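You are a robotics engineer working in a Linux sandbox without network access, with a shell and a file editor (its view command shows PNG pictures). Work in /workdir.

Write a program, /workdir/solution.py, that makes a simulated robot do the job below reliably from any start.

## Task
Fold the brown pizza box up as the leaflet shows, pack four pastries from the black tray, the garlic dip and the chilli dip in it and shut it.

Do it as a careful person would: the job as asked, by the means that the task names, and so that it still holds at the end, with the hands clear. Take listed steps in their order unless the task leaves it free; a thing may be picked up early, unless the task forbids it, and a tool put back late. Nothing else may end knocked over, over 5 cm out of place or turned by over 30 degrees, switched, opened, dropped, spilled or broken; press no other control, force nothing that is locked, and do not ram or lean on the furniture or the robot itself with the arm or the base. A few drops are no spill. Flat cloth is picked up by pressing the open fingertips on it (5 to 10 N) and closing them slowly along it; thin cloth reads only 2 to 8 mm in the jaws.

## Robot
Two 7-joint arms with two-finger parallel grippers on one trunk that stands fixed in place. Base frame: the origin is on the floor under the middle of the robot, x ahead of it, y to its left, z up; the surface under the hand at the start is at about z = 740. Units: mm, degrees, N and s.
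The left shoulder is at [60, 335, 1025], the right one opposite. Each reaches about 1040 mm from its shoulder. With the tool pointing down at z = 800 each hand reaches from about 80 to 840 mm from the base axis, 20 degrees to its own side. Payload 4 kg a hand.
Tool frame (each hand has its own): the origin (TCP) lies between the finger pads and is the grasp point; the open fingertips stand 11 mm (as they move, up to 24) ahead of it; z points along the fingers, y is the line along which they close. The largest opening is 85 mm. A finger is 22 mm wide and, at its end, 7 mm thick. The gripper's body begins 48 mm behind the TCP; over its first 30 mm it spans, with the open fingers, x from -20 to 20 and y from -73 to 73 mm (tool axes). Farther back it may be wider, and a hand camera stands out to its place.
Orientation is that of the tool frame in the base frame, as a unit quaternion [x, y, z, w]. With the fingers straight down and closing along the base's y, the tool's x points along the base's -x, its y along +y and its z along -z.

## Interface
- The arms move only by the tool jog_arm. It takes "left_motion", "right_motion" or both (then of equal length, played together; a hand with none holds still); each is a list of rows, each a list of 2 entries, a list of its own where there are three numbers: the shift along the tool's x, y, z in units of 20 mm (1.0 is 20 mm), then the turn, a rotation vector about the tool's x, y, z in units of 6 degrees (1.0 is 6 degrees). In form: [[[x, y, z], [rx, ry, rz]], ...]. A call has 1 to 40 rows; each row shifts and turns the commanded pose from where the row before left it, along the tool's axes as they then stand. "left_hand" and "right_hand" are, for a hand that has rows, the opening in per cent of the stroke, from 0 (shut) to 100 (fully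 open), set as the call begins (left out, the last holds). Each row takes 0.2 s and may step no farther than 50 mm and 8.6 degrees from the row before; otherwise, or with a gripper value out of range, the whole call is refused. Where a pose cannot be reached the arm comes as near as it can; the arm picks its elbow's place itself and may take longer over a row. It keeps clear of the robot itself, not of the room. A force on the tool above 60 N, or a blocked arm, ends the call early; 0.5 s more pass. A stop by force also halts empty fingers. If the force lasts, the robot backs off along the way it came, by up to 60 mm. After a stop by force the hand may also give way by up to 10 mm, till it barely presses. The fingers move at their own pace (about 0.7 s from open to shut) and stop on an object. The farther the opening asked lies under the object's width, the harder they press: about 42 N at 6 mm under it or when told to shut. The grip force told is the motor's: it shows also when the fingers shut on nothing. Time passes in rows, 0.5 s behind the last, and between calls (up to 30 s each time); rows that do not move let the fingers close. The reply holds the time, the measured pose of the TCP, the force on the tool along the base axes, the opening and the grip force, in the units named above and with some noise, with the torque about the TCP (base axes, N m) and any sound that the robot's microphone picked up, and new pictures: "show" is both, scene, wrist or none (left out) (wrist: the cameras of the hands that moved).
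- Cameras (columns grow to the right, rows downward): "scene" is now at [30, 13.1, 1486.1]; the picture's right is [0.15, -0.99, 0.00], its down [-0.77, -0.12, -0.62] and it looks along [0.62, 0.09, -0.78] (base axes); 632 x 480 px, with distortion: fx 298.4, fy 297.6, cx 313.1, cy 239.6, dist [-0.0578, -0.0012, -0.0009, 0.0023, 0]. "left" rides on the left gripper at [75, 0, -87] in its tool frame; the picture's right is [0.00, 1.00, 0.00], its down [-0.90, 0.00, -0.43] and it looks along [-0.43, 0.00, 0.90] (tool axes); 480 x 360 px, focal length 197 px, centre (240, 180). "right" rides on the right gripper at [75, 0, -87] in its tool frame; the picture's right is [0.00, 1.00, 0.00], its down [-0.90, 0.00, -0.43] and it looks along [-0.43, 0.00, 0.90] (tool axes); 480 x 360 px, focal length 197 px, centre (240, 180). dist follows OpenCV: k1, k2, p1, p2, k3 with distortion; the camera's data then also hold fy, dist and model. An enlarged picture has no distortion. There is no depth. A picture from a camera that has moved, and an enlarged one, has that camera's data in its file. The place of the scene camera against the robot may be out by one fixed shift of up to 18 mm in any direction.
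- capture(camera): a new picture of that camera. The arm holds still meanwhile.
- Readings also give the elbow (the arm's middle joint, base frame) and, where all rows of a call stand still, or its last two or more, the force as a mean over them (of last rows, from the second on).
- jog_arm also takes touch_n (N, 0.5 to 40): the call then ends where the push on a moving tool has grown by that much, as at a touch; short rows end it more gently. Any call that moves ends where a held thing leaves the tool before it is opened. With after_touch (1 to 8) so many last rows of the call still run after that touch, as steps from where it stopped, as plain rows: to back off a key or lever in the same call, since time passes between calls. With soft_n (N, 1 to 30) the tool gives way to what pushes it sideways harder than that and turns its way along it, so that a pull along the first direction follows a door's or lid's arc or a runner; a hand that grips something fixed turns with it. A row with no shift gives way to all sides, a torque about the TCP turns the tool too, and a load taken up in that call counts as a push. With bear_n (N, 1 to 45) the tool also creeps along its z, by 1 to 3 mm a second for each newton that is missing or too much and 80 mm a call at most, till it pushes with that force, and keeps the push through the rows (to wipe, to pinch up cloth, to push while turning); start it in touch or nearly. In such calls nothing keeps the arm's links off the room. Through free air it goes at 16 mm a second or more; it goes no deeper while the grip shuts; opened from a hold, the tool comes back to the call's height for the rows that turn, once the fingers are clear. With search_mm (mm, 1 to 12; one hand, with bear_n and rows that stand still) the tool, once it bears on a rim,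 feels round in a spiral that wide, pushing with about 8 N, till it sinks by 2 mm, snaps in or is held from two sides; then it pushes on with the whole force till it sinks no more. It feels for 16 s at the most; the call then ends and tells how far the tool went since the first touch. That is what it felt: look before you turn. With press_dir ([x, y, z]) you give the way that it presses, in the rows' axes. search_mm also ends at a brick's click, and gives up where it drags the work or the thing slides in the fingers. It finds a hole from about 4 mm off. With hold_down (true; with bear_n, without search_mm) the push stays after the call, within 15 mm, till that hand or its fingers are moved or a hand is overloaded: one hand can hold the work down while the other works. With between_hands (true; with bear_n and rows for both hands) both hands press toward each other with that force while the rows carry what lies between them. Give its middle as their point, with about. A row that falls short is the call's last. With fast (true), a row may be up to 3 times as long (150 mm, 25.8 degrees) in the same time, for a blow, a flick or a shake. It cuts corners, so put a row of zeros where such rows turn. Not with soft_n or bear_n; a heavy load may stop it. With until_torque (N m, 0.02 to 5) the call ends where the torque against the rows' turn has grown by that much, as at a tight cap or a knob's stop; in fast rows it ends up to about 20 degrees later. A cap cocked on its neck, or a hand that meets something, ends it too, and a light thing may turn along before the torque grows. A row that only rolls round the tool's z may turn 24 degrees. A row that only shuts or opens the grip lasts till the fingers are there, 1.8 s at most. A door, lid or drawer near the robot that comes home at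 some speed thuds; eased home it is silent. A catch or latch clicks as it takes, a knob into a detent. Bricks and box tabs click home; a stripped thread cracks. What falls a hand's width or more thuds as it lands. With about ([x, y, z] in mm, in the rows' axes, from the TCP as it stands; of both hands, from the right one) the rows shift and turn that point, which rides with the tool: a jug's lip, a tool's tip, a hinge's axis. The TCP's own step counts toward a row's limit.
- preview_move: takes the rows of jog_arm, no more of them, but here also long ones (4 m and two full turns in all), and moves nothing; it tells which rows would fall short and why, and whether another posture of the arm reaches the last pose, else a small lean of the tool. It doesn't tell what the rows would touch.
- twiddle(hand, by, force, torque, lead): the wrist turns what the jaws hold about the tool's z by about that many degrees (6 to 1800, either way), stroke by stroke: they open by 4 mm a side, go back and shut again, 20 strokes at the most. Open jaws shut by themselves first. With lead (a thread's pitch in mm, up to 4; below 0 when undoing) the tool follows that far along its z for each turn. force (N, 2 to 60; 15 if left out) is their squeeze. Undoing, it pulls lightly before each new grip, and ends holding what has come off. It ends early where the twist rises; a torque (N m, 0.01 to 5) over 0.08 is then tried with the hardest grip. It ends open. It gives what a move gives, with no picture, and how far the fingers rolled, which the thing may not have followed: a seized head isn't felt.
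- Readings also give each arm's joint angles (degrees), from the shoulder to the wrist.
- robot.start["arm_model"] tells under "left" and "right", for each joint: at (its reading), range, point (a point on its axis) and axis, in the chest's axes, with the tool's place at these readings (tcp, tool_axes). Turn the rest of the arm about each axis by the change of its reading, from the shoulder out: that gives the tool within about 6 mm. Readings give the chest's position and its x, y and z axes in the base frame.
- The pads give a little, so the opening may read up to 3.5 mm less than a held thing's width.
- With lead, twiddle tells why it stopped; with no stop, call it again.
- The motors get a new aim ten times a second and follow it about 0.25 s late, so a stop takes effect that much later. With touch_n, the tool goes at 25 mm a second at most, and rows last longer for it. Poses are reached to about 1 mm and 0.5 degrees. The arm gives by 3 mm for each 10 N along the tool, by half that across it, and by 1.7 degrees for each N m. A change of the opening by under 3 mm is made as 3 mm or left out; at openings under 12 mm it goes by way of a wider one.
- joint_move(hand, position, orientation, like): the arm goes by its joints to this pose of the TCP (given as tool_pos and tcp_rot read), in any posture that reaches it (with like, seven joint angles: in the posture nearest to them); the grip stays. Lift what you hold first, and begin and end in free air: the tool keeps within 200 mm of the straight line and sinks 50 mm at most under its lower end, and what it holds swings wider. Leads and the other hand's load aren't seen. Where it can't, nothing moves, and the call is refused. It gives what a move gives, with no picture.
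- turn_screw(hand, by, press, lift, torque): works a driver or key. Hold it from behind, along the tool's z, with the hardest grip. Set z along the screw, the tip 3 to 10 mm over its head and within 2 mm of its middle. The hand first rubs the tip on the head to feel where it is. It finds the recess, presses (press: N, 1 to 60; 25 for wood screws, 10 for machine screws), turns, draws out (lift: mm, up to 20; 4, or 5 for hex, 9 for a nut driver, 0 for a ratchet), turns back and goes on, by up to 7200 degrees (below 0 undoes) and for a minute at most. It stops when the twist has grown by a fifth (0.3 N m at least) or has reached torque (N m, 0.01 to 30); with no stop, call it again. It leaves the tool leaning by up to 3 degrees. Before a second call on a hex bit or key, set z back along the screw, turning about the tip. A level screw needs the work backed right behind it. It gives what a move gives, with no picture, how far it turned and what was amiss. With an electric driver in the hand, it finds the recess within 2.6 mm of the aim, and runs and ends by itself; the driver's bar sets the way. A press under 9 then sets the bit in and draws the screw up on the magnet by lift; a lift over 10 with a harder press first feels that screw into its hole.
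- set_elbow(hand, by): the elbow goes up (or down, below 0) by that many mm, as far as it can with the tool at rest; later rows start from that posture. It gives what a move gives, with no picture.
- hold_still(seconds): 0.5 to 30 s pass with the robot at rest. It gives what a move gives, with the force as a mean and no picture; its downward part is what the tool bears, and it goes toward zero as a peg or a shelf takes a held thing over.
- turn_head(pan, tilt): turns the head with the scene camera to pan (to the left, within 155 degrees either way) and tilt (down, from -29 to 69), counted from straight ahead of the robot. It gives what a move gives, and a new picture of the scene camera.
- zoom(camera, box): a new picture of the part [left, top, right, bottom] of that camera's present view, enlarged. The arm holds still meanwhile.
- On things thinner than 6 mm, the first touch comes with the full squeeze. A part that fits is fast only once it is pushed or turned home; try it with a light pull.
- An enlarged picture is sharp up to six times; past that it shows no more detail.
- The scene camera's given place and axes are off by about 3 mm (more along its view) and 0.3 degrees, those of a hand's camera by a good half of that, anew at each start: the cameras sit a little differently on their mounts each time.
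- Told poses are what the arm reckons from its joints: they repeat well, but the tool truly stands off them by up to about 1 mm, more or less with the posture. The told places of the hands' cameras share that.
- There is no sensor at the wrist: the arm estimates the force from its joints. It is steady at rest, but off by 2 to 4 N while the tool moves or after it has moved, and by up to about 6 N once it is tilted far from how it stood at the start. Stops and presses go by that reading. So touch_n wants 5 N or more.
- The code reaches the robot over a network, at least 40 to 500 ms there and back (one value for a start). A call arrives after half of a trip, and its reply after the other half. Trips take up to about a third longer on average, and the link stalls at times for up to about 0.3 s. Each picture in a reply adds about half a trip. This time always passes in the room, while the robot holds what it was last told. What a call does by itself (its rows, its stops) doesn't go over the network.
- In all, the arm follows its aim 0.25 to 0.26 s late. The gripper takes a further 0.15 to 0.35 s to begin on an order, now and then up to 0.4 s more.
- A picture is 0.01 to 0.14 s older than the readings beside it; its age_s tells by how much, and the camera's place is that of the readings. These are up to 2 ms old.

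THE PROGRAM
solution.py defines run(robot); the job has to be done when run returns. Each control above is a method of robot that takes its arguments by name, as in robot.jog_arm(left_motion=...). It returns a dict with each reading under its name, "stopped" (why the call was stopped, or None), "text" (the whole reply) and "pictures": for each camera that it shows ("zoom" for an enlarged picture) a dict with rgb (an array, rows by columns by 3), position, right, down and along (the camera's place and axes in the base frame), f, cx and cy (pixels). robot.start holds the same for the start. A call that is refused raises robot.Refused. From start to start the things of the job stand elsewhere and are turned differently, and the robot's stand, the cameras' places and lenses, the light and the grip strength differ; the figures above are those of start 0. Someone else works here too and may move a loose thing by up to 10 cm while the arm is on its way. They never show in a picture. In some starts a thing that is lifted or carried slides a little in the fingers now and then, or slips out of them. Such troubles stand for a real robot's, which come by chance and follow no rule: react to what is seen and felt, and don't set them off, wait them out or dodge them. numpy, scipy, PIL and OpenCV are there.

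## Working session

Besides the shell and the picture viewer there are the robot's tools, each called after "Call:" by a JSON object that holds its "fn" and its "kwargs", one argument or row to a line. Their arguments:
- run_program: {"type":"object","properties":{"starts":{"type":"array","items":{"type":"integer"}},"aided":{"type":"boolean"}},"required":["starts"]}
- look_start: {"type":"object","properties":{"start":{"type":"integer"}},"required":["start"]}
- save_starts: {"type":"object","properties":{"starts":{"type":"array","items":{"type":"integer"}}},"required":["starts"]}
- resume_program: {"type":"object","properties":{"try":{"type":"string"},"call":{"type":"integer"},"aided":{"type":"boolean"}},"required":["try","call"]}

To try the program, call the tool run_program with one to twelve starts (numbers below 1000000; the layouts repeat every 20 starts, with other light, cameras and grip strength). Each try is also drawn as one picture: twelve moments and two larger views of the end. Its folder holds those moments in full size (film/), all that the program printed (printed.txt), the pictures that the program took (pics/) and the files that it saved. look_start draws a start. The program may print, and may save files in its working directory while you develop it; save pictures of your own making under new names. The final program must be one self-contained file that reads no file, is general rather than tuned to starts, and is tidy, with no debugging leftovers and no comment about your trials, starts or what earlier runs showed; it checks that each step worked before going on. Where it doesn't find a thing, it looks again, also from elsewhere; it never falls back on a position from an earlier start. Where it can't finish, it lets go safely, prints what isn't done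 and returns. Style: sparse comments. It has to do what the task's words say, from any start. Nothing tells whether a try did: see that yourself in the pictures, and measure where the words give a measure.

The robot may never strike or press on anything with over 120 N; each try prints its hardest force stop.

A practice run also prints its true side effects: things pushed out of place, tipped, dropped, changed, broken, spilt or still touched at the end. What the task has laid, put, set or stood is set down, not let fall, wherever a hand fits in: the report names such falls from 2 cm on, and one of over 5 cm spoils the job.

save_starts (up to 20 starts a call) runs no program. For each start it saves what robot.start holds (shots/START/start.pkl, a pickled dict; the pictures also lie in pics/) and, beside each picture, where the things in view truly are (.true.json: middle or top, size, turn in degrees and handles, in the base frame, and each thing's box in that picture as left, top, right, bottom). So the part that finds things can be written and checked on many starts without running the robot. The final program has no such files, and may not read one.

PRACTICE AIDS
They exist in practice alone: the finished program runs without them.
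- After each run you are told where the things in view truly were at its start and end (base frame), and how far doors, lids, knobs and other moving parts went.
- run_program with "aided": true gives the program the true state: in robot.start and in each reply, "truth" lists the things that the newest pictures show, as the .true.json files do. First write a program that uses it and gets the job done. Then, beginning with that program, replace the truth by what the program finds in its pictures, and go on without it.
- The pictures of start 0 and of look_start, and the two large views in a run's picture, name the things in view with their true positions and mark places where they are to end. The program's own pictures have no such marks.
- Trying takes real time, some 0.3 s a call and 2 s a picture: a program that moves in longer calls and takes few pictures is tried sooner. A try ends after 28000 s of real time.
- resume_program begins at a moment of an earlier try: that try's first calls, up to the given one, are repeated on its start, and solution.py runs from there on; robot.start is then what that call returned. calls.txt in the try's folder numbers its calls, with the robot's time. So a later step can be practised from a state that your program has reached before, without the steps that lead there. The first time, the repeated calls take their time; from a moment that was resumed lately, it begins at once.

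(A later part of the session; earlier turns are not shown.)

```bash
cd /workdir; sed -n 1,340p src/d_job.py
```

```text
ALL = list(PANELS)
OUTLINE = np.vstack([EDGES[name][0] for name in ALL])
# What must be clear of other things while the walls are folded, and while the lid is: card and fingers.
WALLS_ROOM = np.vstack([OUTLINE, dotted(V(-55, 202, 0), V(-25, 202, 0)), dotted(V(165, -130, 0), V(165, 130, 0))])
LID_ROOM = np.vstack([OUTLINE[OUTLINE[:, 1] < -135], dotted(V(-20, -365, 0), V(20, -365, 0)),
                      dotted(V(-105, 110, 0), V(105, 110, 0)), dotted(V(170, -270, 0), V(170, 90, 0))])
LEANS = sorted(range(-24, 25, 2), key=abs)
WIDTHS = {'pastry': 36, 'garlic dip': 44, 'chilli dip': 44}
# Kind, x, y and the hand's azimuth in the box.
SLOTS = (('pastry', -54, -32, 0), ('pastry', 50, 28, 90), ('pastry', 0, 28, 90), ('pastry', -50, 28, 90),
         ('garlic dip', 50, -44, 90), ('chilli dip', 2, -44, 0))


class Leaf:
    """A panel that a closed hand pushes round its crease from outside."""

    def __init__(self, box, crease, out, size, height=0):
        self.box, self.crease, self.out, self.size = box, V(*crease, CARD / 2 + height), V(*out, 0), size

    def along(self, angle):
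        return self.out * cos(angle) + Z * sin(angle)

    def inward(self, angle):
        return self.box.vec(*self.along(angle + 90))

    def finger(self, angle, azimuth, lean, depth=14):
        """The pose at which the fingers touch the panel at this angle, reaching `depth` past its edge."""
        R = orient(azimuth, *lean)

        def half(direction):
            return 11 * abs(R[:, 0] @ direction) + 7 * abs(R[:, 1] @ direction)
        face = max(angle, heading(-V(R[:, 2] @ self.out, R[2, 2])))
        normal = self.along(face + 90)
        edge = self.crease + self.size * self.along(angle) - CARD / 2 * self.along(angle + 90) - half(normal) * normal
        if angle < 90:
            depth = min(depth, (edge[2] - half(Z) - 3) / sin(face))
        return self.box.pose(edge - depth * self.along(face), azimuth, lean)


class Job:
    def __init__(self, robot):
        self.arms = Arms(robot)
        self.head = self.fix = self.view = self.box = self.edge = self.room = None
        self.angles, self.overfold, self.packed = {}, {}, []
        self.last_try = False

    @property
    def hands(self):
        """The hand by the front wall and the hand by the lid."""
        return HANDS[::self.box.front]

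    def angle(self, name):
        return self.angles.get(name, 0)

    def scene(self, point, half):
        size = V(1, .75) * min(310, self.head.f * half / ((point - self.head.eye) @ self.head.axes[2]))
        middle = np.clip(self.head.project(point), size, V(*self.head.rgb.shape[1::-1]) - size)
        window = np.r_[middle - size, middle + size].astype(int).tolist()
        return View(self.arms.call('zoom', camera='scene', box=window)['pictures']['zoom'], self.fix)

    def park(self):
        for hand in sorted(HANDS, key=lambda hand: -SIDE[hand] * self.arms.aim[hand][1]):
            self.arms.swing(hand, V(330, 520 * SIDE[hand], 1080, 0, 0, 0))

    def aside(self, height=130):
        """Takes both hands out of the camera's way."""
        ways = {}
        for hand, y in zip(self.hands, (210, -400 if self.angle('inner') else -250)):
            aim = self.arms.aim[hand]
            ways[hand] = [np.r_[self.box.point(0, y, height), aim[3], 0, 10 * SIDE[hand]]]
        self.arms.go(ways)

    def survey(self):
        """Finds the blank, the table's edge and the things round it, and sets the scene camera by the hands' cameras."""
        arms, self.fix = self.arms, None
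        self.park()
        self.head = View(arms.call('turn_head', pan=0, tilt=55)['pictures']['scene'])
        for half, reach, turn in ((430, 180, 45), (600, 320, 90)):
            view = self.scene(V(480, -20, TABLE), half)
            seen, score, _ = max((fit(view, Frame(480, 0, 0, front), {}, ALL, reach, turn) for front in (1, -1)),
                                 key=lambda found: found[1])
            if score > .45:
                break
        middle = seen.point(0, -70)
        seen, _, lift = fit(self.scene(middle, 320), seen, {}, ALL, 12, 3, depth=True)
        table, close = self.scene(V(520, 0, TABLE), 760), []
        for turned in (self.edge_hands(seen)):
            arms.go({hand: [V(min(middle[0], 560), middle[1] + 130 * SIDE[hand], 1050,
                              -180 * SIDE[hand] * (hand == turned), 0, 0)] for hand in HANDS}, widths=dict.fromkeys(HANDS, 85))
            for hand in HANDS:
                left = 15 if (hand == 'left') == (hand == turned) else 145
                view = View(arms.call('zoom', camera=hand, box=[left, 0, left + 320, 240])['pictures']['zoom'])
                found = fit(view, seen, {}, ALL, 30, 1.5)[0]
                close.append(np.r_[found.centre[:2], found.yaw])
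        close = np.array(close)
        if norm(close[:, :2] - close[:, :2].mean(0)).max() > 8:
            raise Trouble('the cameras disagree on where the blank lies')
        self.box = Frame(*close.mean(0), seen.front)
        turn = rot(Z, self.box.yaw - seen.yaw)
        self.fix = turn, self.box.centre - turn @ (seen.centre + lift * Z)
        table.correct(self.fix)
        self.edge = table_edge(table)
        self.room = Room(table, self.edge)

    @staticmethod
    def edge_hands(box):
        """The hand that tips the blank over the table's edge, and the hand that folds the far side."""
        return HANDS[::1 if box.centre[1] < 40 else -1]

    def locate(self, unsure=()):
        """Finds the box again, by the panels whose angles are known; tells how far it has moved."""
        names = [name for name in ALL if not any(name in family(other) for other in unsure)]
        for reach, turn in ((110, 15), (200, 45)):
            self.view = self.scene(self.box.point(0, -70), reach + 200)
            near = fit(self.view, self.box, self.angles, names, 16, 3)
            far = fit(self.view, self.box, self.angles, names, reach, turn)
            box, score, _ = far if far[1] > 1.2 * near[1] else near
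            if score > .2:
                moved, self.box = norm(box.centre - self.box.centre) + 2 * abs(box.yaw - self.box.yaw), box
                return moved
        raise Trouble('the box was not found')

    def measure(self, names, ranges):
        self.angles = gauge(self.view, self.box, self.angles, ranges, names)

    def measure_side(self, side):
        ears, low = family(side)[1:], gauge(self.view, self.box, self.angles, {side: np.arange(0, 46, 2.)}, family(side))
        high = gauge(self.view, self.box, self.angles, {side: np.arange(56, 116.)}, [side])
        for ear in ears:
            high = gauge(self.view, self.box, high, {ear: np.arange(-60, 120, 3.)}, [ear])
        self.angles = max(low, high, key=lambda angles: match(self.view, self.box, angles, family(side)))

    def demand(self, name, wanted, needed):
        """Checks a crease; one that sprang back too far is folded further the next time."""
        angle = self.angle(name)
        if angle < (needed if self.last_try else wanted):
            if angle > needed - 20:
                self.overfold[name] = min(14, self.overfold.get(name, 0) + (wanted + 3 - angle) / .6)
            raise Trouble(f'the {name} stands at {angle:.0f} degrees')

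    def above(self, hand, make, height, width, unsure=()):
        """Hovers over the pose make(box) until the box is seen to lie still, and gives that pose."""
        for _ in range(3):
            self.arms.move(hand, shift(make(self.box), height * Z), width=width)
            if self.locate(unsure) < 8:
                return make(self.box)
        raise Trouble('the box keeps moving')

    def hold(self, hand, box, spot, azimuth, lean, force=28, width=80):
        """Presses the card on the table with open fingers."""
        tool = box.pose((*spot, CARD), azimuth, lean, (0, 0, tips(width)))
        self.arms.move(hand, shift(tool, 90 * Z), width=width)
        self.arms.move(hand, shift(tool, 8 * Z))
        self.arms.move(hand, self.arms.pressing(hand, tool, -force * Z), step=5)
        return tool

    def unhold(self, hand, tool, height=100):
        self.arms.move(hand, tool, shift(tool, 3 * Z), *[shift(tool, z * Z) for z in (6, 20, height)],
                       width=min(85, self.arms.width(hand) + 4))

    def pinch(self, hand, make, opening, least, most):
        tool = self.above(hand, make, 70, opening)
        self.arms.move(hand, tool, step=25)
        self.arms.grip(hand, 0, 4)
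        self.arms.taken_at[hand] = tool[2]
        if not least < self.arms.width(hand) < most:
            raise Trouble('the wall is not between the fingers')

    def push_over(self, hand, leaf, azimuth, lean, start, end, forces, seconds, back):
        """Folds a panel well past where it is to stay, lets the crease set and eases off."""
        arms = self.arms
        arms.move(hand, *[arms.pressing(hand, leaf.finger(angle, azimuth, lean),
                                        np.interp(angle, (start, 130, max(end, 131)), forces) * leaf.inward(angle))
                          for angle in np.linspace(start, end, 16)], step=10)
        arms.wait(seconds)
        way = [leaf.finger(angle, azimuth, lean) for angle in np.linspace(end - 10, back, 7)]
        arms.move(hand, *way, shift(way[-1], 20 * Z), shift(way[-1], 80 * Z), step=30)

    def bend(self, hand, name, leaf, azimuth, lean, end, forces, seconds, back):
        """Comes down outside a panel that already stands up a little, and folds it."""
        start = max(20, self.angle(name) - 15)
        outside = shift(leaf.finger(start, azimuth, lean), 12 * leaf.box.vec(*leaf.out))
        self.arms.move(hand, shift(outside, 75 * Z), outside, width=0)
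        self.push_over(hand, leaf, azimuth, lean, start, end + self.overfold.get(name, 0), forces, seconds, back)

    def free_place(self, start, outline, xs, yaw=0):
        """The frame with the most room for this outline that the box can slide to."""
        def worth(frame):
            between = start.moved(*(frame.centre - start.centre)[:2] / 2, (frame.yaw - start.yaw) / 2)
            return (min(20, self.room.clearance(frame.place(outline))) - .03 * abs(frame.centre[1] - start.centre[1])
                    + .5 * min(5, self.room.clearance(between.place(outline))) - .04 * abs(frame.centre[0] - 480))
        return max((Frame(x, start.centre[1] + y, yaw, start.front) for x in xs for y in span(130, 4)), key=worth)

    def work_place(self, outline):
        return self.free_place(self.box, outline, self.edge + 152 + np.arange(0, 160, 6))

    def slide_to_edge(self):
        """Drags the flat blank until its near side overhangs the table."""
        arms, (hand, other), gap = self.arms, self.edge_hands(self.box), self.edge - PLATE
        x, slack = 153 + max(self.edge - 115, PLATE + .17 * gap), np.clip(.11 * gap, 3.5, 7)

        def spot(frame):
            return frame.pose((25, -50, CARD), 0, at=(0, 0, tips(80)))
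        arms.go({hand: [shift(spot(self.box), 80 * Z)],
                 other: [np.r_[self.box.centre + V(30, 330 * SIDE[other], 170), 180 * SIDE[hand], 0, 0]]})
        for _ in range(7):
            tool, way = self.above(hand, spot, 25, 80), [self.box]
            for share in (.35, .7, 1):
                way.append(self.free_place(way[-1], OUTLINE, [x + (1 - share) * (self.box.centre[0] - x)],
                                           (1 - share) * self.box.yaw))
            off = way[-1].centre - self.box.centre
            if abs(off[0]) < slack and abs(off[1]) < 14 and abs(self.box.yaw) < .3 * slack:
                return arms.rise(hand, 60)
            way = [tool + 1.1 * (spot(frame) - tool) for frame in way[1:]]
            arms.move(hand, shift(tool, 6 * Z), shift(tool, 2 * Z), arms.pressing(hand, tool, -9 * Z), step=6)
            arms.move(hand, *[arms.pressing(hand, mark, -9 * Z + 3 * unit(off)) for mark in way], step=9, turn=2.5)
            arms.move(hand, shift(way[-1], 3 * Z), shift(way[-1], 25 * Z), step=8, width=85)
            self.box = self.box.moved(*off[:2], -self.box.yaw)
        raise Trouble("the blank does not slide to the table's edge")

    def far_side(self):
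        arms, flat = self.arms, self.angle('far side') < 12
        if flat:
            self.slide_to_edge()
        holder, folder = self.edge_hands(self.box)

        def side():
            return Leaf(self.box.facing(SIDE[holder]), (101.5, -30), (1, 0), 51)
        lean = easiest(folder, [(26, -k) for k in range(14, 40, 2)], lambda lean: [shift(side().finger(35, 180, lean), 30 * X)])
        if flat:
            # Pressing the overhang lifts the far side, so that a finger fits under it.
            lever = min(45, self.edge - PLATE - 17)
            nail = side().box.pose((self.edge - lever - self.box.centre[0], 20, CARD), -90, (15, 10), (-11, -7, tips(0)))
            under = side().finger(35, 180, lean, 22)
            arms.go({holder: [shift(nail, 70 * Z), shift(nail, 6 * Z)], folder: [shift(under, V(22, 0, 90))]},
                    widths=dict.fromkeys(HANDS, 0))
            arms.move(holder, shift(nail, -(4.4 + .15 * lever) * Z), step=2.5)
            if arms.force(holder) > 11:
                raise Trouble('the blank does not tip')
            arms.move(folder, shift(under, 22 * X))
            arms.move(folder, under, step=6)
            if arms.force(folder) > 9:
                raise Trouble('the finger does not get under the far side')
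            arms.move(holder, shift(nail, 8 * Z), step=3)
            held = side().box.pose((35, 0, CARD), -180, (-6, 0), (0, 0, tips(80)))
            arms.rise(holder, 70)
            arms.move(holder, shift(held, 90 * Z), shift(held, 34 * Z), width=80)
            arms.go({holder: [arms.pressing(holder, held, -30 * Z)],
                     folder: [arms.pressing(folder, side().finger(35, 180, lean, 18), 7 * side().inward(50))]}, step=4)
            self.locate(['far side'])
            self.push_over(folder, side(), 180, lean, 40, 150, (6, 6, 24), 8, 75)
        else:
            held = self.hold(holder, side().box, (35, 0), -180, (-6, 0), 30)
            self.bend(folder, 'far side', side(), 180, lean, 150, (3, 6, 24), 8, 75)
        self.unhold(holder, held)
        self.aside()
        self.locate(['far side'])
        self.measure_side('far side')
        self.demand('far side', 83, 76)

    def lift_near_side(self):
        """Carries the blank back onto the table by its far side, and tilts it while the near side is held flat."""
        arms, (front, back) = self.arms, self.hands

        def jaws(box, tilt=0, lean=0, height=0):
            corner = V(-101.5 + 203 * cos(tilt), 40, 203 * sin(tilt) + height)
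            return box.pose(corner + 22 * V(sin(lean), 0, cos(lean)), 90, (lean, 18))
        goal = self.work_place(WALLS_ROOM)
        arms.go({front: [shift(jaws(self.box), 90 * Z)], back: [goal.pose((-60, -200, 140), 180, (0, -10))]},
                widths={front: 50, back: 85})
        self.pinch(front, lambda box: shift(jaws(box), 2 * X), 50, 1, 8)
        arms.move(front, jaws(self.box, height=2), jaws(goal, height=2), jaws(goal), step=12, turn=3)
        self.box = goal
        self.locate()
        box, slip = self.box, jaws(goal) - jaws(self.box)
        held = self.hold(back, box, (-122, -35), 180, (0, -2), 25)
        arc = [jaws(box, tilt, -.35 * tilt) + slip for tilt in np.linspace(0, 46, 9)]
        arms.move(front, *arc[1:], step=14)
        arms.wait(6)
        self.unhold(back, held, 60)
        arms.move(back, shift(held, box.vec(-10, -40, 110)))
        arms.move(front, *arc[-2::-1], step=14)
        arms.release(front, 50)
        arms.rise(front, 80)
        self.angles['near side'] = 24

    def near_side(self):
        if self.angle('near side') < 14:
            self.lift_near_side()
        holder, folder = HANDS[::1 if self.box.centre[1] > 0 else -1]

        def side():
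            return Leaf(self.box.facing(SIDE[holder]), (-101.5, -45), (-1, 0), 51)
        lean = easiest(folder, [(-12, -k) for k in (15, 10, 5)], lambda lean: [shift(side().finger(20, 0, lean), -12 * X)])
        self.aside()
        self.arms.go({holder: [side().box.pose((15, 25, 110), 0, (3, 2))], folder: [shift(side().finger(20, 0, lean), 100 * Z)]})
        self.locate(['near side'])
        held = self.hold(holder, side().box, (15, 25), 0, (3, 2))
        self.bend(folder, 'near side', side(), 0, lean, 149, (1, 5, 24), 8, 75)
        self.unhold(holder, held)
        self.aside()
        self.locate(['near side'])
        self.measure_side('near side')
        self.demand('near side', 83, 76)

    def fold_ear(self, hand, name, sx, sy, end):
        def finger(angle, lean=0):
            along, ahead = V(-sx * sin(angle), sy * cos(angle), 0), V(-sx * cos(angle), -sy * sin(angle), 0)
            half = 11 * abs(ahead[0]) + 8 * abs(ahead[1])
            return self.box.pose(V(104 * sx, 79 * sy, np.interp(angle, (55, 100), (18, 26))) + 35 * along - (half + CARD / 2) * ahead, 0, (lean, 3 * sy))
        start, end = min(self.angle(name), 70) - 32, end + self.overfold.get(name, 0)
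        lean = easiest(hand, LEANS, lambda lean: [finger(start, lean), finger(0, lean), shift(finger(start, lean), 55 * Z)])
        self.arms.move(hand, shift(finger(start, lean), 55 * Z), finger(start, lean), width=0)
        self.arms.move(hand, *[finger(angle, lean) for angle in np.linspace(start + 12, end, 15)], step=12)
        self.arms.wait(4)
        way = [finger(angle, lean) for angle in np.linspace(end - 15, 50, 6)]
        self.arms.move(hand, *way, shift(way[-1], 20 * Z), shift(way[-1], 55 * Z), step=30)

    def ears(self):
        # The front ears stay short of square, so that the front wall guides them in.
        ends = (('front', 1, 124, 58), ('back', -1, 150, 70))
        for (end, sy, reach, wanted), (folder, holder) in zip(ends, (self.hands, self.hands[::-1])):
            todo = [(f'{where} {end} ear', sx) for where, sx in (('far', 1), ('near', -1))
                    if self.angle(f'{where} {end} ear') < wanted]
            if todo:
                self.arms.go({folder: [self.box.pose((40, 130 * sy, 100), 0, (0, 8 * sy))],
                              holder: [self.box.pose((0, -140 * sy, 100), 90, (0, -8 * sy))]}, widths={folder: 0, holder: 85})
                self.locate()
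                held = self.hold(holder, self.box, (0, -140 * sy), 90, (0, -8 * sy), 20)
                for name, sx in todo:
                    self.fold_ear(folder, name, sx, sy, reach)
                    self.angles[name] = .57 * reach
                self.unhold(holder, held)
        self.aside()
        self.locate([name for name in ALL if 'ear' in name.split()])
        for side in ('far side', 'near side'):
            self.measure_side(side)
        for (end, _, _, wanted), where in itertools.product(ends, ('far', 'near')):
```

```bash
cd /workdir; sed -n 340,680p src/d_job.py
```

```text
        for (end, _, _, wanted), where in itertools.product(ends, ('far', 'near')):
            self.demand(f'{where} {end} ear', wanted, 45)

    def front_wall(self):
        """Raises the front wall and rolls its rim and inner wall over the ears."""
        arms, (front, back) = self.arms, self.hands

        def chain():
            return Leaf(self.box, (-40, 81.5), (0, 1), 107)

        def wall(box):
            return box.pose((-102, 10, 24), -90, (0, -12))

        def jaws(y, z, lean=0):
            return self.box.pose((0, y, z), 0, (0, lean), (0, 22.5, tips(38)))
        arms.go({front: [shift(chain().finger(13, -90, (0, 48), 22), self.box.vec(0, 25, 100))],
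                 back: [shift(wall(self.box), 90 * Z)]}, widths={front: 0, back: 55})
        self.pinch(back, wall, 55, 1, 8)
        under = chain().finger(13, -90, (0, 48), 22)
        arms.move(back, shift(wall(self.box), self.box.vec(6, 0, 56)), step=12)
        arms.move(front, shift(under, self.box.vec(0, 22, 100)), shift(under, self.box.vec(0, 22, 12)))
        arms.move(front, shift(under, self.box.vec(0, 4, 7)), under, step=8)
        arms.move(back, shift(wall(self.box), self.box.vec(2, 0, 12)), step=8)
        arms.release(back, 45)
        arms.rise(back, 70)
        held = self.hold(back, self.box, (0, -30), -90, (0, -13), 30)
        self.locate(['front'])
        arms.move(front, *[arms.pressing(front, chain().finger(angle, np.interp(angle, (30, 80), (-90, 0)),
                                                               (0, np.interp(angle, (15, 88), (48, 12)))), 3 * chain().inward(angle))
                           for angle in np.linspace(15, 88, 10)], step=12)
        arms.move(front, jaws(108, 95, 8))
        arms.grip(front, 38)
        arms.move(front, jaws(88, 95, 8), step=8)
        roll = ((70, 93, 6, -5, -2), (54, 83, 3, -4, -4), (45, 68, 0, -1, -6), (43, 54, 0, 0, -8), (43, 38, 0, 3, -7),
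                (43, 14, 0, 5, -4), (43, 8, 0, 5, -2))
        arms.move(front, *[arms.pressing(front, jaws(y, z, lean), self.box.vec(0, fy, fz)) for y, z, lean, fy, fz in roll], step=5)
        self.unhold(back, held)
        arms.clicks = 0
        for _ in range(5):
            arms.grip(front, 0, 6)
            width = arms.width(front)
            if width < 14:
                break
            arms.grip(front, width + 4)
        arms.grip(front, 45)
        arms.rise(front, 80, step=25)
        if not 5 < width < 14:
            raise Trouble('the inner wall does not close')
        self.angles.update({'front': 90, 'rim': 88, 'inner': 92, 'far side': 90, 'near side': 90,
                            'far front ear': 90, 'near front ear': 90})

    def lock_front(self):
        """Presses the rim until the inner wall's tabs click into the floor."""
        arms, (front, back) = self.arms, self.hands
        arms.go({front: [self.box.pose((-50, 90, 100), 0)], back: [self.box.pose((0, -240, 130), 0, (0, -4))]}, widths={front: 0})
        self.locate(['rim'])
        for x in (-50, 50):
            tool = self.box.pose((x, 78, 53), 0)
            arms.move(front, shift(tool, 25 * Z), shift(tool, 5 * Z))
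            arms.move(front, arms.pressing(front, tool, -22 * Z), step=3)
            arms.move(front, shift(tool, 25 * Z), step=10)
        arms.rise(front, 30)
        if not arms.clicks and not self.last_try:
            raise Trouble('the tabs have not clicked')

    def take_front(self, lean=0):
        """Pinches the front wall and, if the lid needs room, moves the box. Gives the grip's pose for any tilt of the box."""
        arms, hand = self.arms, self.hands[0]
        self.pinch(hand, lambda box: box.pose((0, 78, 16), 0, (lean, 0)), 40, 5, 14)
        goal = self.work_place(LID_ROOM)
        if norm(goal.centre - self.box.centre) + 3 * abs(self.box.yaw) > 18:
            arms.move(hand, *[box.pose((0, 78, z), 0, (lean, 0)) for box, z in ((self.box, 17), (goal, 17), (goal, 16))], step=12, turn=3)
            self.box = goal
            self.locate()
        box, start = self.box, arms.aim[hand]

        def jaws(roll=0, pitch=0):
            edge = V(102.8 * np.sign(roll), 0, 0)
            point = edge + rot(Y, roll) @ (V(0, 78, 16) - edge)
            point = V(0, 83, 0) + rot(X, -pitch) @ (point - V(0, 83, 0))
            return start + box.pose(point, 0, (lean + roll, pitch)) - box.pose((0, 78, 16), 0, (lean, 0))
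        return jaws

    def lift_wing(self, name, sx):
        """Rolls the box onto a wing that is held flat, so that the wing stays up a little."""
        arms, (front, back), azimuth = self.arms, self.hands, 90 + 90 * sx
        lean = easiest(front, [k - 18 * sx for k in LEANS[:11]], lambda lean: [
            self.box.pose((0, 78, 16), 0, (lean, 0)), self.box.pose((36 * sx, 78, 80), 0, (lean + 42 * sx, 0))])
        arms.go({front: [self.box.pose((0, 78, 100), 0, (lean, 0))], back: [self.box.pose((60 * sx, -300, 130), azimuth)]},
                widths={front: 40, back: 45})
        jaws = self.take_front(lean)
        lean = easiest(back, LEANS, lambda lean: [self.box.pose((119 * sx, -228, 0), azimuth, (lean, -2))])
        held = self.hold(back, self.box, (119 * sx, -228), azimuth, (lean, -2), 22, 45)
        arc = [jaws(roll * sx) for roll in np.linspace(0, 42, 7)]
        arms.move(front, *arc[1:], step=12, turn=5)
        arms.wait(5)
        self.unhold(back, held, 120)
        arms.move(front, *arc[-2::-1], step=12, turn=5)
        arms.release(front, 40)
        arms.rise(front, 80)
        self.angles[name] = 21

    def wing(self, name, sx):
        if self.angle(name) < 12:
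            self.lift_wing(name, sx)
        holder, folder = self.hands[::sx]
        spot, y = ((0, -170), -245) if sx > 0 else ((10, -272), -202)

        def wing():
            return Leaf(self.box, (97 * sx, y), (sx, 0), 42)
        azimuth = 90 + 90 * sx
        lean = easiest(folder, [(k * sx, -20 * sx) for k in (12, 9, 6, 3)], lambda lean: [shift(wing().finger(20, azimuth, lean), 12 * sx * X)])
        self.arms.go({holder: [self.box.pose((*spot, 110), 90, (0, 10 * sx))], folder: [shift(wing().finger(20, azimuth, lean), 90 * Z)]},
                     widths={holder: 85, folder: 0})
        self.locate([name])
        held = self.hold(holder, self.box, spot, 90, (0, 10 * sx), 32)
        self.bend(folder, name, wing(), azimuth, lean, 158, (1, 8, 9), 8, 60)
        self.unhold(holder, held)
        self.aside()
        self.locate([name])
        self.measure([name], {name: np.arange(0, 112.)})
        self.demand(name, 88, 78)

    def flap(self):
        """Creases the lid's flap short of square: pressing on the front wall, it keeps the lid shut."""
        arms, (front, back), lean, flat = self.arms, self.hands, (0, -42), self.angle('flap') < 14

        def flap():
            return Leaf(self.box, (0, -286), (0, -1), 42)
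        if flat:
            arms.go({front: [self.box.pose((0, 78, 100), 0)], back: [self.box.pose((0, -350, 110), 90, lean)]}, widths={front: 40, back: 0})
            jaws = self.take_front()
            under = flap().finger(32, 90, lean, 20)
            arms.move(front, jaws(pitch=7), step=5, turn=2)
            arms.move(back, shift(under, self.box.vec(0, -22, 60)), shift(under, self.box.vec(0, -22, 3)))
            arms.move(back, under, step=8)
            arms.move(front, jaws(pitch=3), step=5, turn=2)
            arms.release(front, 40)
            arms.rise(front, 90)
        held = self.hold(front, self.box, (0, -190), 90, (0, 10), 34)
        self.locate(['flap'])
        if flat:
            self.push_over(back, flap(), 90, lean, 35, 102, (7, 9, 10), 1, 40)
        else:
            self.bend(back, 'flap', flap(), 90, lean, 102, (7, 9, 10), 1, 40)
        self.unhold(front, held)
        self.aside()
        self.locate(['flap'])
        self.measure(['flap'], {'flap': np.arange(0, 112.)})
        self.demand('flap', 46, 35)

    def back_wall(self):
        """Raises the back wall with the lid."""
        arms, (front, back), lean = self.arms, self.hands, (0, -42)
        arms.go({front: [self.box.pose((0, 78, 100), 0)], back: [self.box.pose((0, -340, 120), 90, lean)]},
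                widths={front: 40, back: 0})
        jaws, box = self.take_front(), self.box
        chain, lid = Leaf(box, (0, -81.5), (0, -1), 204), Leaf(box, (0, -81.5), (0, -1), 153, 51)
        under = chain.finger(8, 90, lean, 22)
        arms.move(front, jaws(pitch=8), step=5, turn=2)
        arms.move(back, shift(under, box.vec(0, -25, 3)))
        arms.move(back, under, step=8)
        arms.move(front, arms.pressing(front, jaws(), -5 * Z), step=5, turn=2)
        way = [chain.finger(angle, np.interp(angle, (30, 80), (90, 0)), (0, np.interp(angle, (10, 90), (-42, -35))), 20)
               for angle in np.linspace(10, 90, 14)]
        way += [lid.finger(angle, 0, (0, -35), 25) for angle in np.linspace(96, 114, 4)]
        arms.move(back, *way, step=16)
        arms.wait(4)
        arms.move(back, *way[:4:-1], shift(way[5], box.vec(0, -40, 60)), step=25)
        arms.release(front, 40)
        arms.rise(front, 70)
        self.angles.update({'back': 45, 'lid': 8})
        self.aside(150)
        self.locate(['back'])
        self.measure(family('back'), {'back': np.arange(0, 80, 1.5), 'lid': np.arange(0, 20, 4)})
        self.demand('back', 25, 15)

    def outside(self, kind, view, xs, ys):
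        """The things of this kind in the picture that are not packed yet."""
        return [thing for thing in find(kind, view, xs, ys) if thing[0] > self.edge
                and all(norm(thing[:2] - self.box.point(*slot[1:3])[:2]) > 20 for slot in self.packed)]

    def seek(self, kind):
        """Looks for the next thing on its usual side, then on the other, then with the arms out of the way."""
        usual = 1 if kind == 'pastry' else -1
        for look, side in enumerate((usual, -usual, usual, -usual)):
            if look == 2:
                self.park()
            middle = V(self.edge + 250, 340 * side, TABLE)
            things = self.outside(kind, self.scene(middle, 370), middle[0] + span(270, 1.5), middle[1] + span(370, 1.5))
            if things:
                distances = norm(V(*things)[:, :2] - self.box.centre[:2])
                return things[(distances + 1000 * (distances < 150)).argmin()]
        raise Trouble(f'no {kind} was found')

    def wrist_view(self, hand):
        return View(self.arms.read['pictures'][hand])

    def take(self, hand, kind, thing, azimuth):
        """Grips a thing lightly, and gives where it lay and the pose of the grip."""
        arms, width = self.arms, WIDTHS[kind]

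        def jaws(lean):
            turn = wrap(thing[2] - azimuth, 180) if kind == 'pastry' else 0
            turn -= 180 * SIDE[hand] * ((azimuth + turn) * SIDE[hand] > 125)
            towards = unit(V(60, 335 * SIDE[hand]) - thing[:2])
            return pose((*thing[:2], TABLE + 8 + 30 * sin(abs(lean))), azimuth + turn, lean * towards, (0, 0, tips(width)))
        for _ in range(3):
            tool = jaws(easiest(hand, LEANS, lambda lean: [jaws(lean), shift(jaws(lean), 50 * Z)]))
            self.travel(hand, shift(tool, 48 * Z), width=width + 18, show='wrist')
            seen = self.outside(kind, self.wrist_view(hand), thing[0] + span(130, 1.), thing[1] + span(130, 1.))
            if not seen:
                raise Trouble(f'the {kind} is not where it was seen')
            before, thing = thing, min(seen, key=lambda other: norm(other[:2] - thing[:2]))
            if norm(thing[:2] - before[:2]) < 12:
                break
        tool = jaws(easiest(hand, LEANS, lambda lean: [jaws(lean), shift(jaws(lean), 50 * Z)]))
        arms.move(hand, shift(tool, 32 * Z), tool, step=10)
        for under in (3, 6, 9):
            arms.grip(hand, width - under, 2)
            if arms.squeeze(hand) > 1:
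                arms.taken_at[hand] = tool[2]
                return thing, tool
        raise Trouble(f'the {kind} is not between the fingers')

    def travel(self, hand, tool, **options):
        """Goes to a pose over the box's walls, and over its raised lid where that is in the way."""
        lid = np.vstack([PANELS[name][2] @ R.T + t for name, (R, t) in folded(self.angles).items() if name in family('lid')])
        start = self.arms.aim[hand]
        marks = np.linspace(start, tool, 13)
        places = self.box.local(marks[:, :3])
        by_lid = (abs(places[:, 0]) < 210) & (places[:, 1] < -60) & (places[:, 1] > lid[:, 1].min() - 110)
        by_walls = (abs(places[:, :2]) < (190, 170)).all(1)
        floor = TABLE + np.where(by_lid, lid[:, 2].max() + 42, np.where(by_walls, 92, 0))
        floor = np.max([floor, np.r_[floor[1:], 0], np.r_[0, floor[:-1]]], 0)
        marks[:, 2] = np.maximum(marks[:, 2], floor)
        self.arms.move(hand, *marks, tool, **options)

    def pack(self, slot):
        kind, x, y, azimuth = slot
        arms, thing = self.arms, self.seek(kind)
        hand = HANDS[int(thing[1] < self.box.centre[1] - 80 * self.box.front)]
        other = HANDS[hand == 'left']
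        if abs(arms.aim[other][1] - self.box.centre[1]) < 200:
            self.travel(other, np.r_[self.box.centre + V(0, 400 * SIDE[other], 150), arms.aim[other][3], 0, 0])
        thing, tool = self.take(hand, kind, thing, self.box.yaw + self.box.front * azimuth)

        def over_slot(box):
            target = box.yaw + box.front * azimuth
            turn = target - tool[3] + (wrap(tool[3] - thing[2], 180) if kind == 'pastry' else 0)
            offset = rot(Z, turn) @ (tool[:3] - V(*thing[:2], TABLE + 1))
            return np.r_[box.point(x, y) + offset, tool[3] + turn, rot(Z, turn)[:2, :2] @ tool[4:]]
        arms.rise(hand, 36, step=12)
        self.travel(hand, shift(over_slot(self.box), 66 * Z), step=35)
        place = self.above(hand, over_slot, 66, None, ['back'])
        if arms.squeeze(hand) < .5:
            raise Trouble(f'the {kind} has slipped out')
        arms.move(hand, shift(place, 55 * Z), shift(place, 10 * Z), shift(place, 3 * Z), place, step=14)
        arms.release(hand, WIDTHS[kind] + 7)
        arms.move(hand, shift(place, 25 * Z), shift(place, 70 * Z), step=20, show='wrist')
        spot = self.box.point(x, y)
        if not any(norm(seen[:2] - spot[:2]) < 16
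                   for seen in find(kind, self.wrist_view(hand), spot[0] + span(70, 1.), spot[1] + span(70, 1.))):
            raise Trouble(f'the {kind} is not in its place in the box')
        self.packed.append(slot)

    def shut(self):
        """One hand closes the lid and backs the box; the other stops the box in front, then tucks the flap in."""
        arms, (front, back) = self.arms, self.hands

        def jaws(y, z, lean):
            return self.box.pose((0, y, z), 0, (0, -lean), (0, -42.5, tips(85)))

        def pushing(angle):
            radius, off = np.interp(angle, (0, 30, 63), (75, 70, 60)), np.interp(angle, (0, 42), (6, 1.3))
            return jaws(-81.5 + radius * sin(angle) - off * cos(angle), 52.3 + radius * cos(angle) + off * sin(angle), 48)

        def embracing(angle):
            lean = 90 - angle + np.degrees(np.arcsin((1.3 + 34.3 * sin(angle) - 2 * cos(angle)) / 85))
            return jaws(-83.5 + 85 * cos(lean), 18 + 85 * sin(lean), lean)

        def nail(y, z, lean=18):
            return self.box.pose((0, y, z), 90, (0, lean), (-11, 0, tips(0)))
        self.travel(back, np.r_[self.box.point(0, -400, 160), self.box.yaw, 0, 0], width=85)
        self.travel(front, nail(109, 115, 30), width=0)
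        arms.move(back, shift(pushing(0), self.box.vec(0, -230, 20)))
        self.locate(['back'])
        arms.move(front, nail(109, 115, 30), nail(99, 35, 30))
        arms.move(front, nail(84, 35, 30), step=6)
        arms.move(back, shift(pushing(0), self.box.vec(0, -140, 0)))
        arms.move(back, *[pushing(angle) for angle in np.linspace(0, 56, 8)], embracing(63), embracing(67), step=12)
        arms.move(front, nail(112, 45, 30), nail(118, 105, 25), step=12)
        arms.move(front, nail(95, 105), nail(75, 92), nail(58, 84), step=6)
        arms.go({front: [nail(59, 73), nail(61, 62)], back: [embracing(74), embracing(82)]}, step=4, turn=2)
        arms.move(back, embracing(86), step=4, turn=2)
        arms.move(front, nail(85, 66), step=5)
        arms.move(front, nail(120, 130))
        arms.move(back, embracing(90), arms.pressing(back, embracing(90), -10 * Z), step=3, turn=2)
        arms.move(back, shift(embracing(90), self.box.vec(0, -6, 6)), shift(embracing(90), self.box.vec(0, -20, 30)), step=5)
        arms.rise(back, 80)
        self.angles.update({'back': 90, 'lid': 90, 'flap': 88, 'far back ear': 90, 'near back ear': 90})
        self.aside(160)
        self.locate(['lid'])
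        self.measure(family('lid'), {'lid': np.arange(10, 100.)})
        self.demand('lid', 86, 86)

    def steps(self):
        return [('find the blank', self.survey), ('fold the far side', self.far_side), ('fold the near side', self.near_side),
                ('fold the ears', self.ears), ('fold the front wall', self.front_wall), ('lock the tabs', self.lock_front),
                ('fold the near wing', lambda: self.wing('near wing', -1)), ('fold the far wing', lambda: self.wing('far wing', 1)),
                ('fold the flap', self.flap), ('raise the back wall', self.back_wall),
                *[(f'pack a {slot[0]}', lambda slot=slot: self.pack(slot)) for slot in SLOTS], ('shut the lid', self.shut)]

    def attempt(self, step, tries=3):
        """Does a step, again if need be; gives what went wrong in the end, or None."""
        for number in range(tries):
            self.last_try = number == tries - 1
            try:
                return step()
            except (Trouble, self.arms.robot.Refused) as trouble:
                problem = str(trouble)
                self.arms.let_go()
        return problem


def run(robot):
    job = Job(robot)
    steps = job.steps()
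    for done, (name, step) in enumerate(steps):
        problem = job.attempt(step)
        if problem:
            print(f"Could not {name}: {problem}. Not done: {'; '.join(name for name, _ in steps[done:])}.")
            return
    print('The box is folded, packed and shut.')
```

```bash
cd /workdir; ls runs | tail -12; ls runs/035_start9 runs/035_start9/film; ls start0/pics pics | head -30; cat mont.py; nproc; free -g
```

```text
032_start18
032_start4
032_start9
033_start11
033_start18
033_start4
033_start9
034_start9
035_start16
035_start18
035_start4
035_start9
runs/035_start9:
calls.txt
film
film.png
log.txt
pics
printed.txt
solution.py
state0.pkl
state1.pkl
state10.pkl
state11.pkl
state12.pkl
state13.pkl
state14.pkl
state15.pkl
state16.pkl
state2.pkl
state3.pkl
state4.pkl
state5.pkl
state6.pkl
state7.pkl
state8.pkl
state9.pkl

runs/035_start9/film:
00_0s.png
01_35s.png
02_59s.png
03_102s.png
04_127s.png
05_187s.png
06_238s.png
07_334s.png
08_418s.png
09_579s.png
10_679s.png
11_781s.png
pics:

start0/pics:
000_left.json
000_left.png
000_right.json
000_right.png
000_scene.json
000_scene.png
import sys,glob
from PIL import Image, ImageDraw
# mont.py run cols scale names...
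run=sorted(glob.glob(f'/workdir/runs/{sys.argv[1]}*'))[-1]; cols=int(sys.argv[2]); w=int(sys.argv[3])
fs=[]
for n in sys.argv[4:]:
    if n.startswith('last'):
        fs+=[f for f in sorted(glob.glob(f'{run}/pics/*.png'))][-int(n[4:]):]
    else: fs+=sorted(glob.glob(f'{run}/{n}*.png' if '/' in n else f'{run}/pics/{n}*.png'))
h=w*3//4; rows=(len(fs)+cols-1)//cols
W=Image.new('RGB',(w*cols,h*rows))
for j,f in enumerate(fs):
    im=Image.open(f).convert('RGB').resize((w,h),Image.LANCZOS); ImageDraw.Draw(im).text((3,3),f.split('/')[-1],fill=(0,255,255))
    W.paste(im,(w*(j%cols),h*(j//cols)))
W.save('/tmp/a.png'); print(len(fs))
2
               total        used        free      shared  buff/cache   available
Mem:               3           0           3           0           0           3
Swap:              0           0           0
```

View /workdir/start0/pics/000_scene.png

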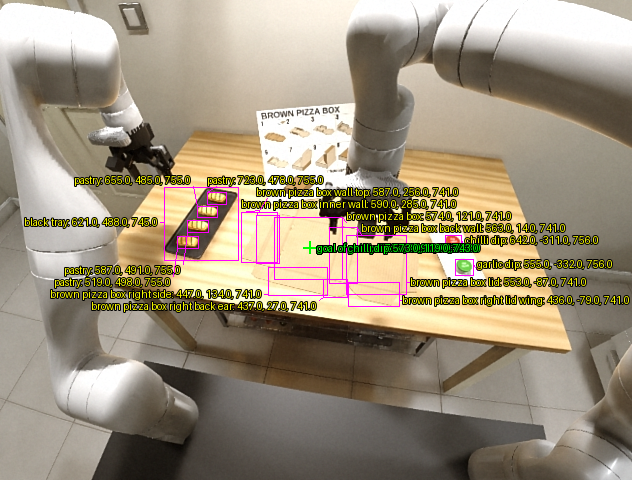

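```bash
cd /workdir; ls runs | head -8; ls runs/001*/pics runs/002*/pics | head -30; cat runs/035_start9/printed.txt
```

```text
002_start1
003_start1
004_start1
005_start1
006_start1
007_start1
008_start1
009_start11
runs/002_start1/pics:
000_left.json
000_left.png
000_right.json
000_right.png
000_scene.json
000_scene.png
003_scene.json
003_scene.png
004_zoom.json
004_zoom.png
005_zoom.json
005_zoom.png
006_zoom.json
006_zoom.png
007_zoom.json
007_zoom.png
008_zoom.json
008_zoom.png
009_zoom.json
009_zoom.png
010_zoom.json
010_zoom.png
011_zoom.json
011_zoom.png
TROUBLE #96 the near back ear stands at 0 degrees ['ears:887', 'demand:687']
TROUBLE #220 the flap stands at 7 degrees ['flap:1035', 'demand:687']
DONE 781.1ls: cannot access 'runs/001*/pics': No such file or directory
```

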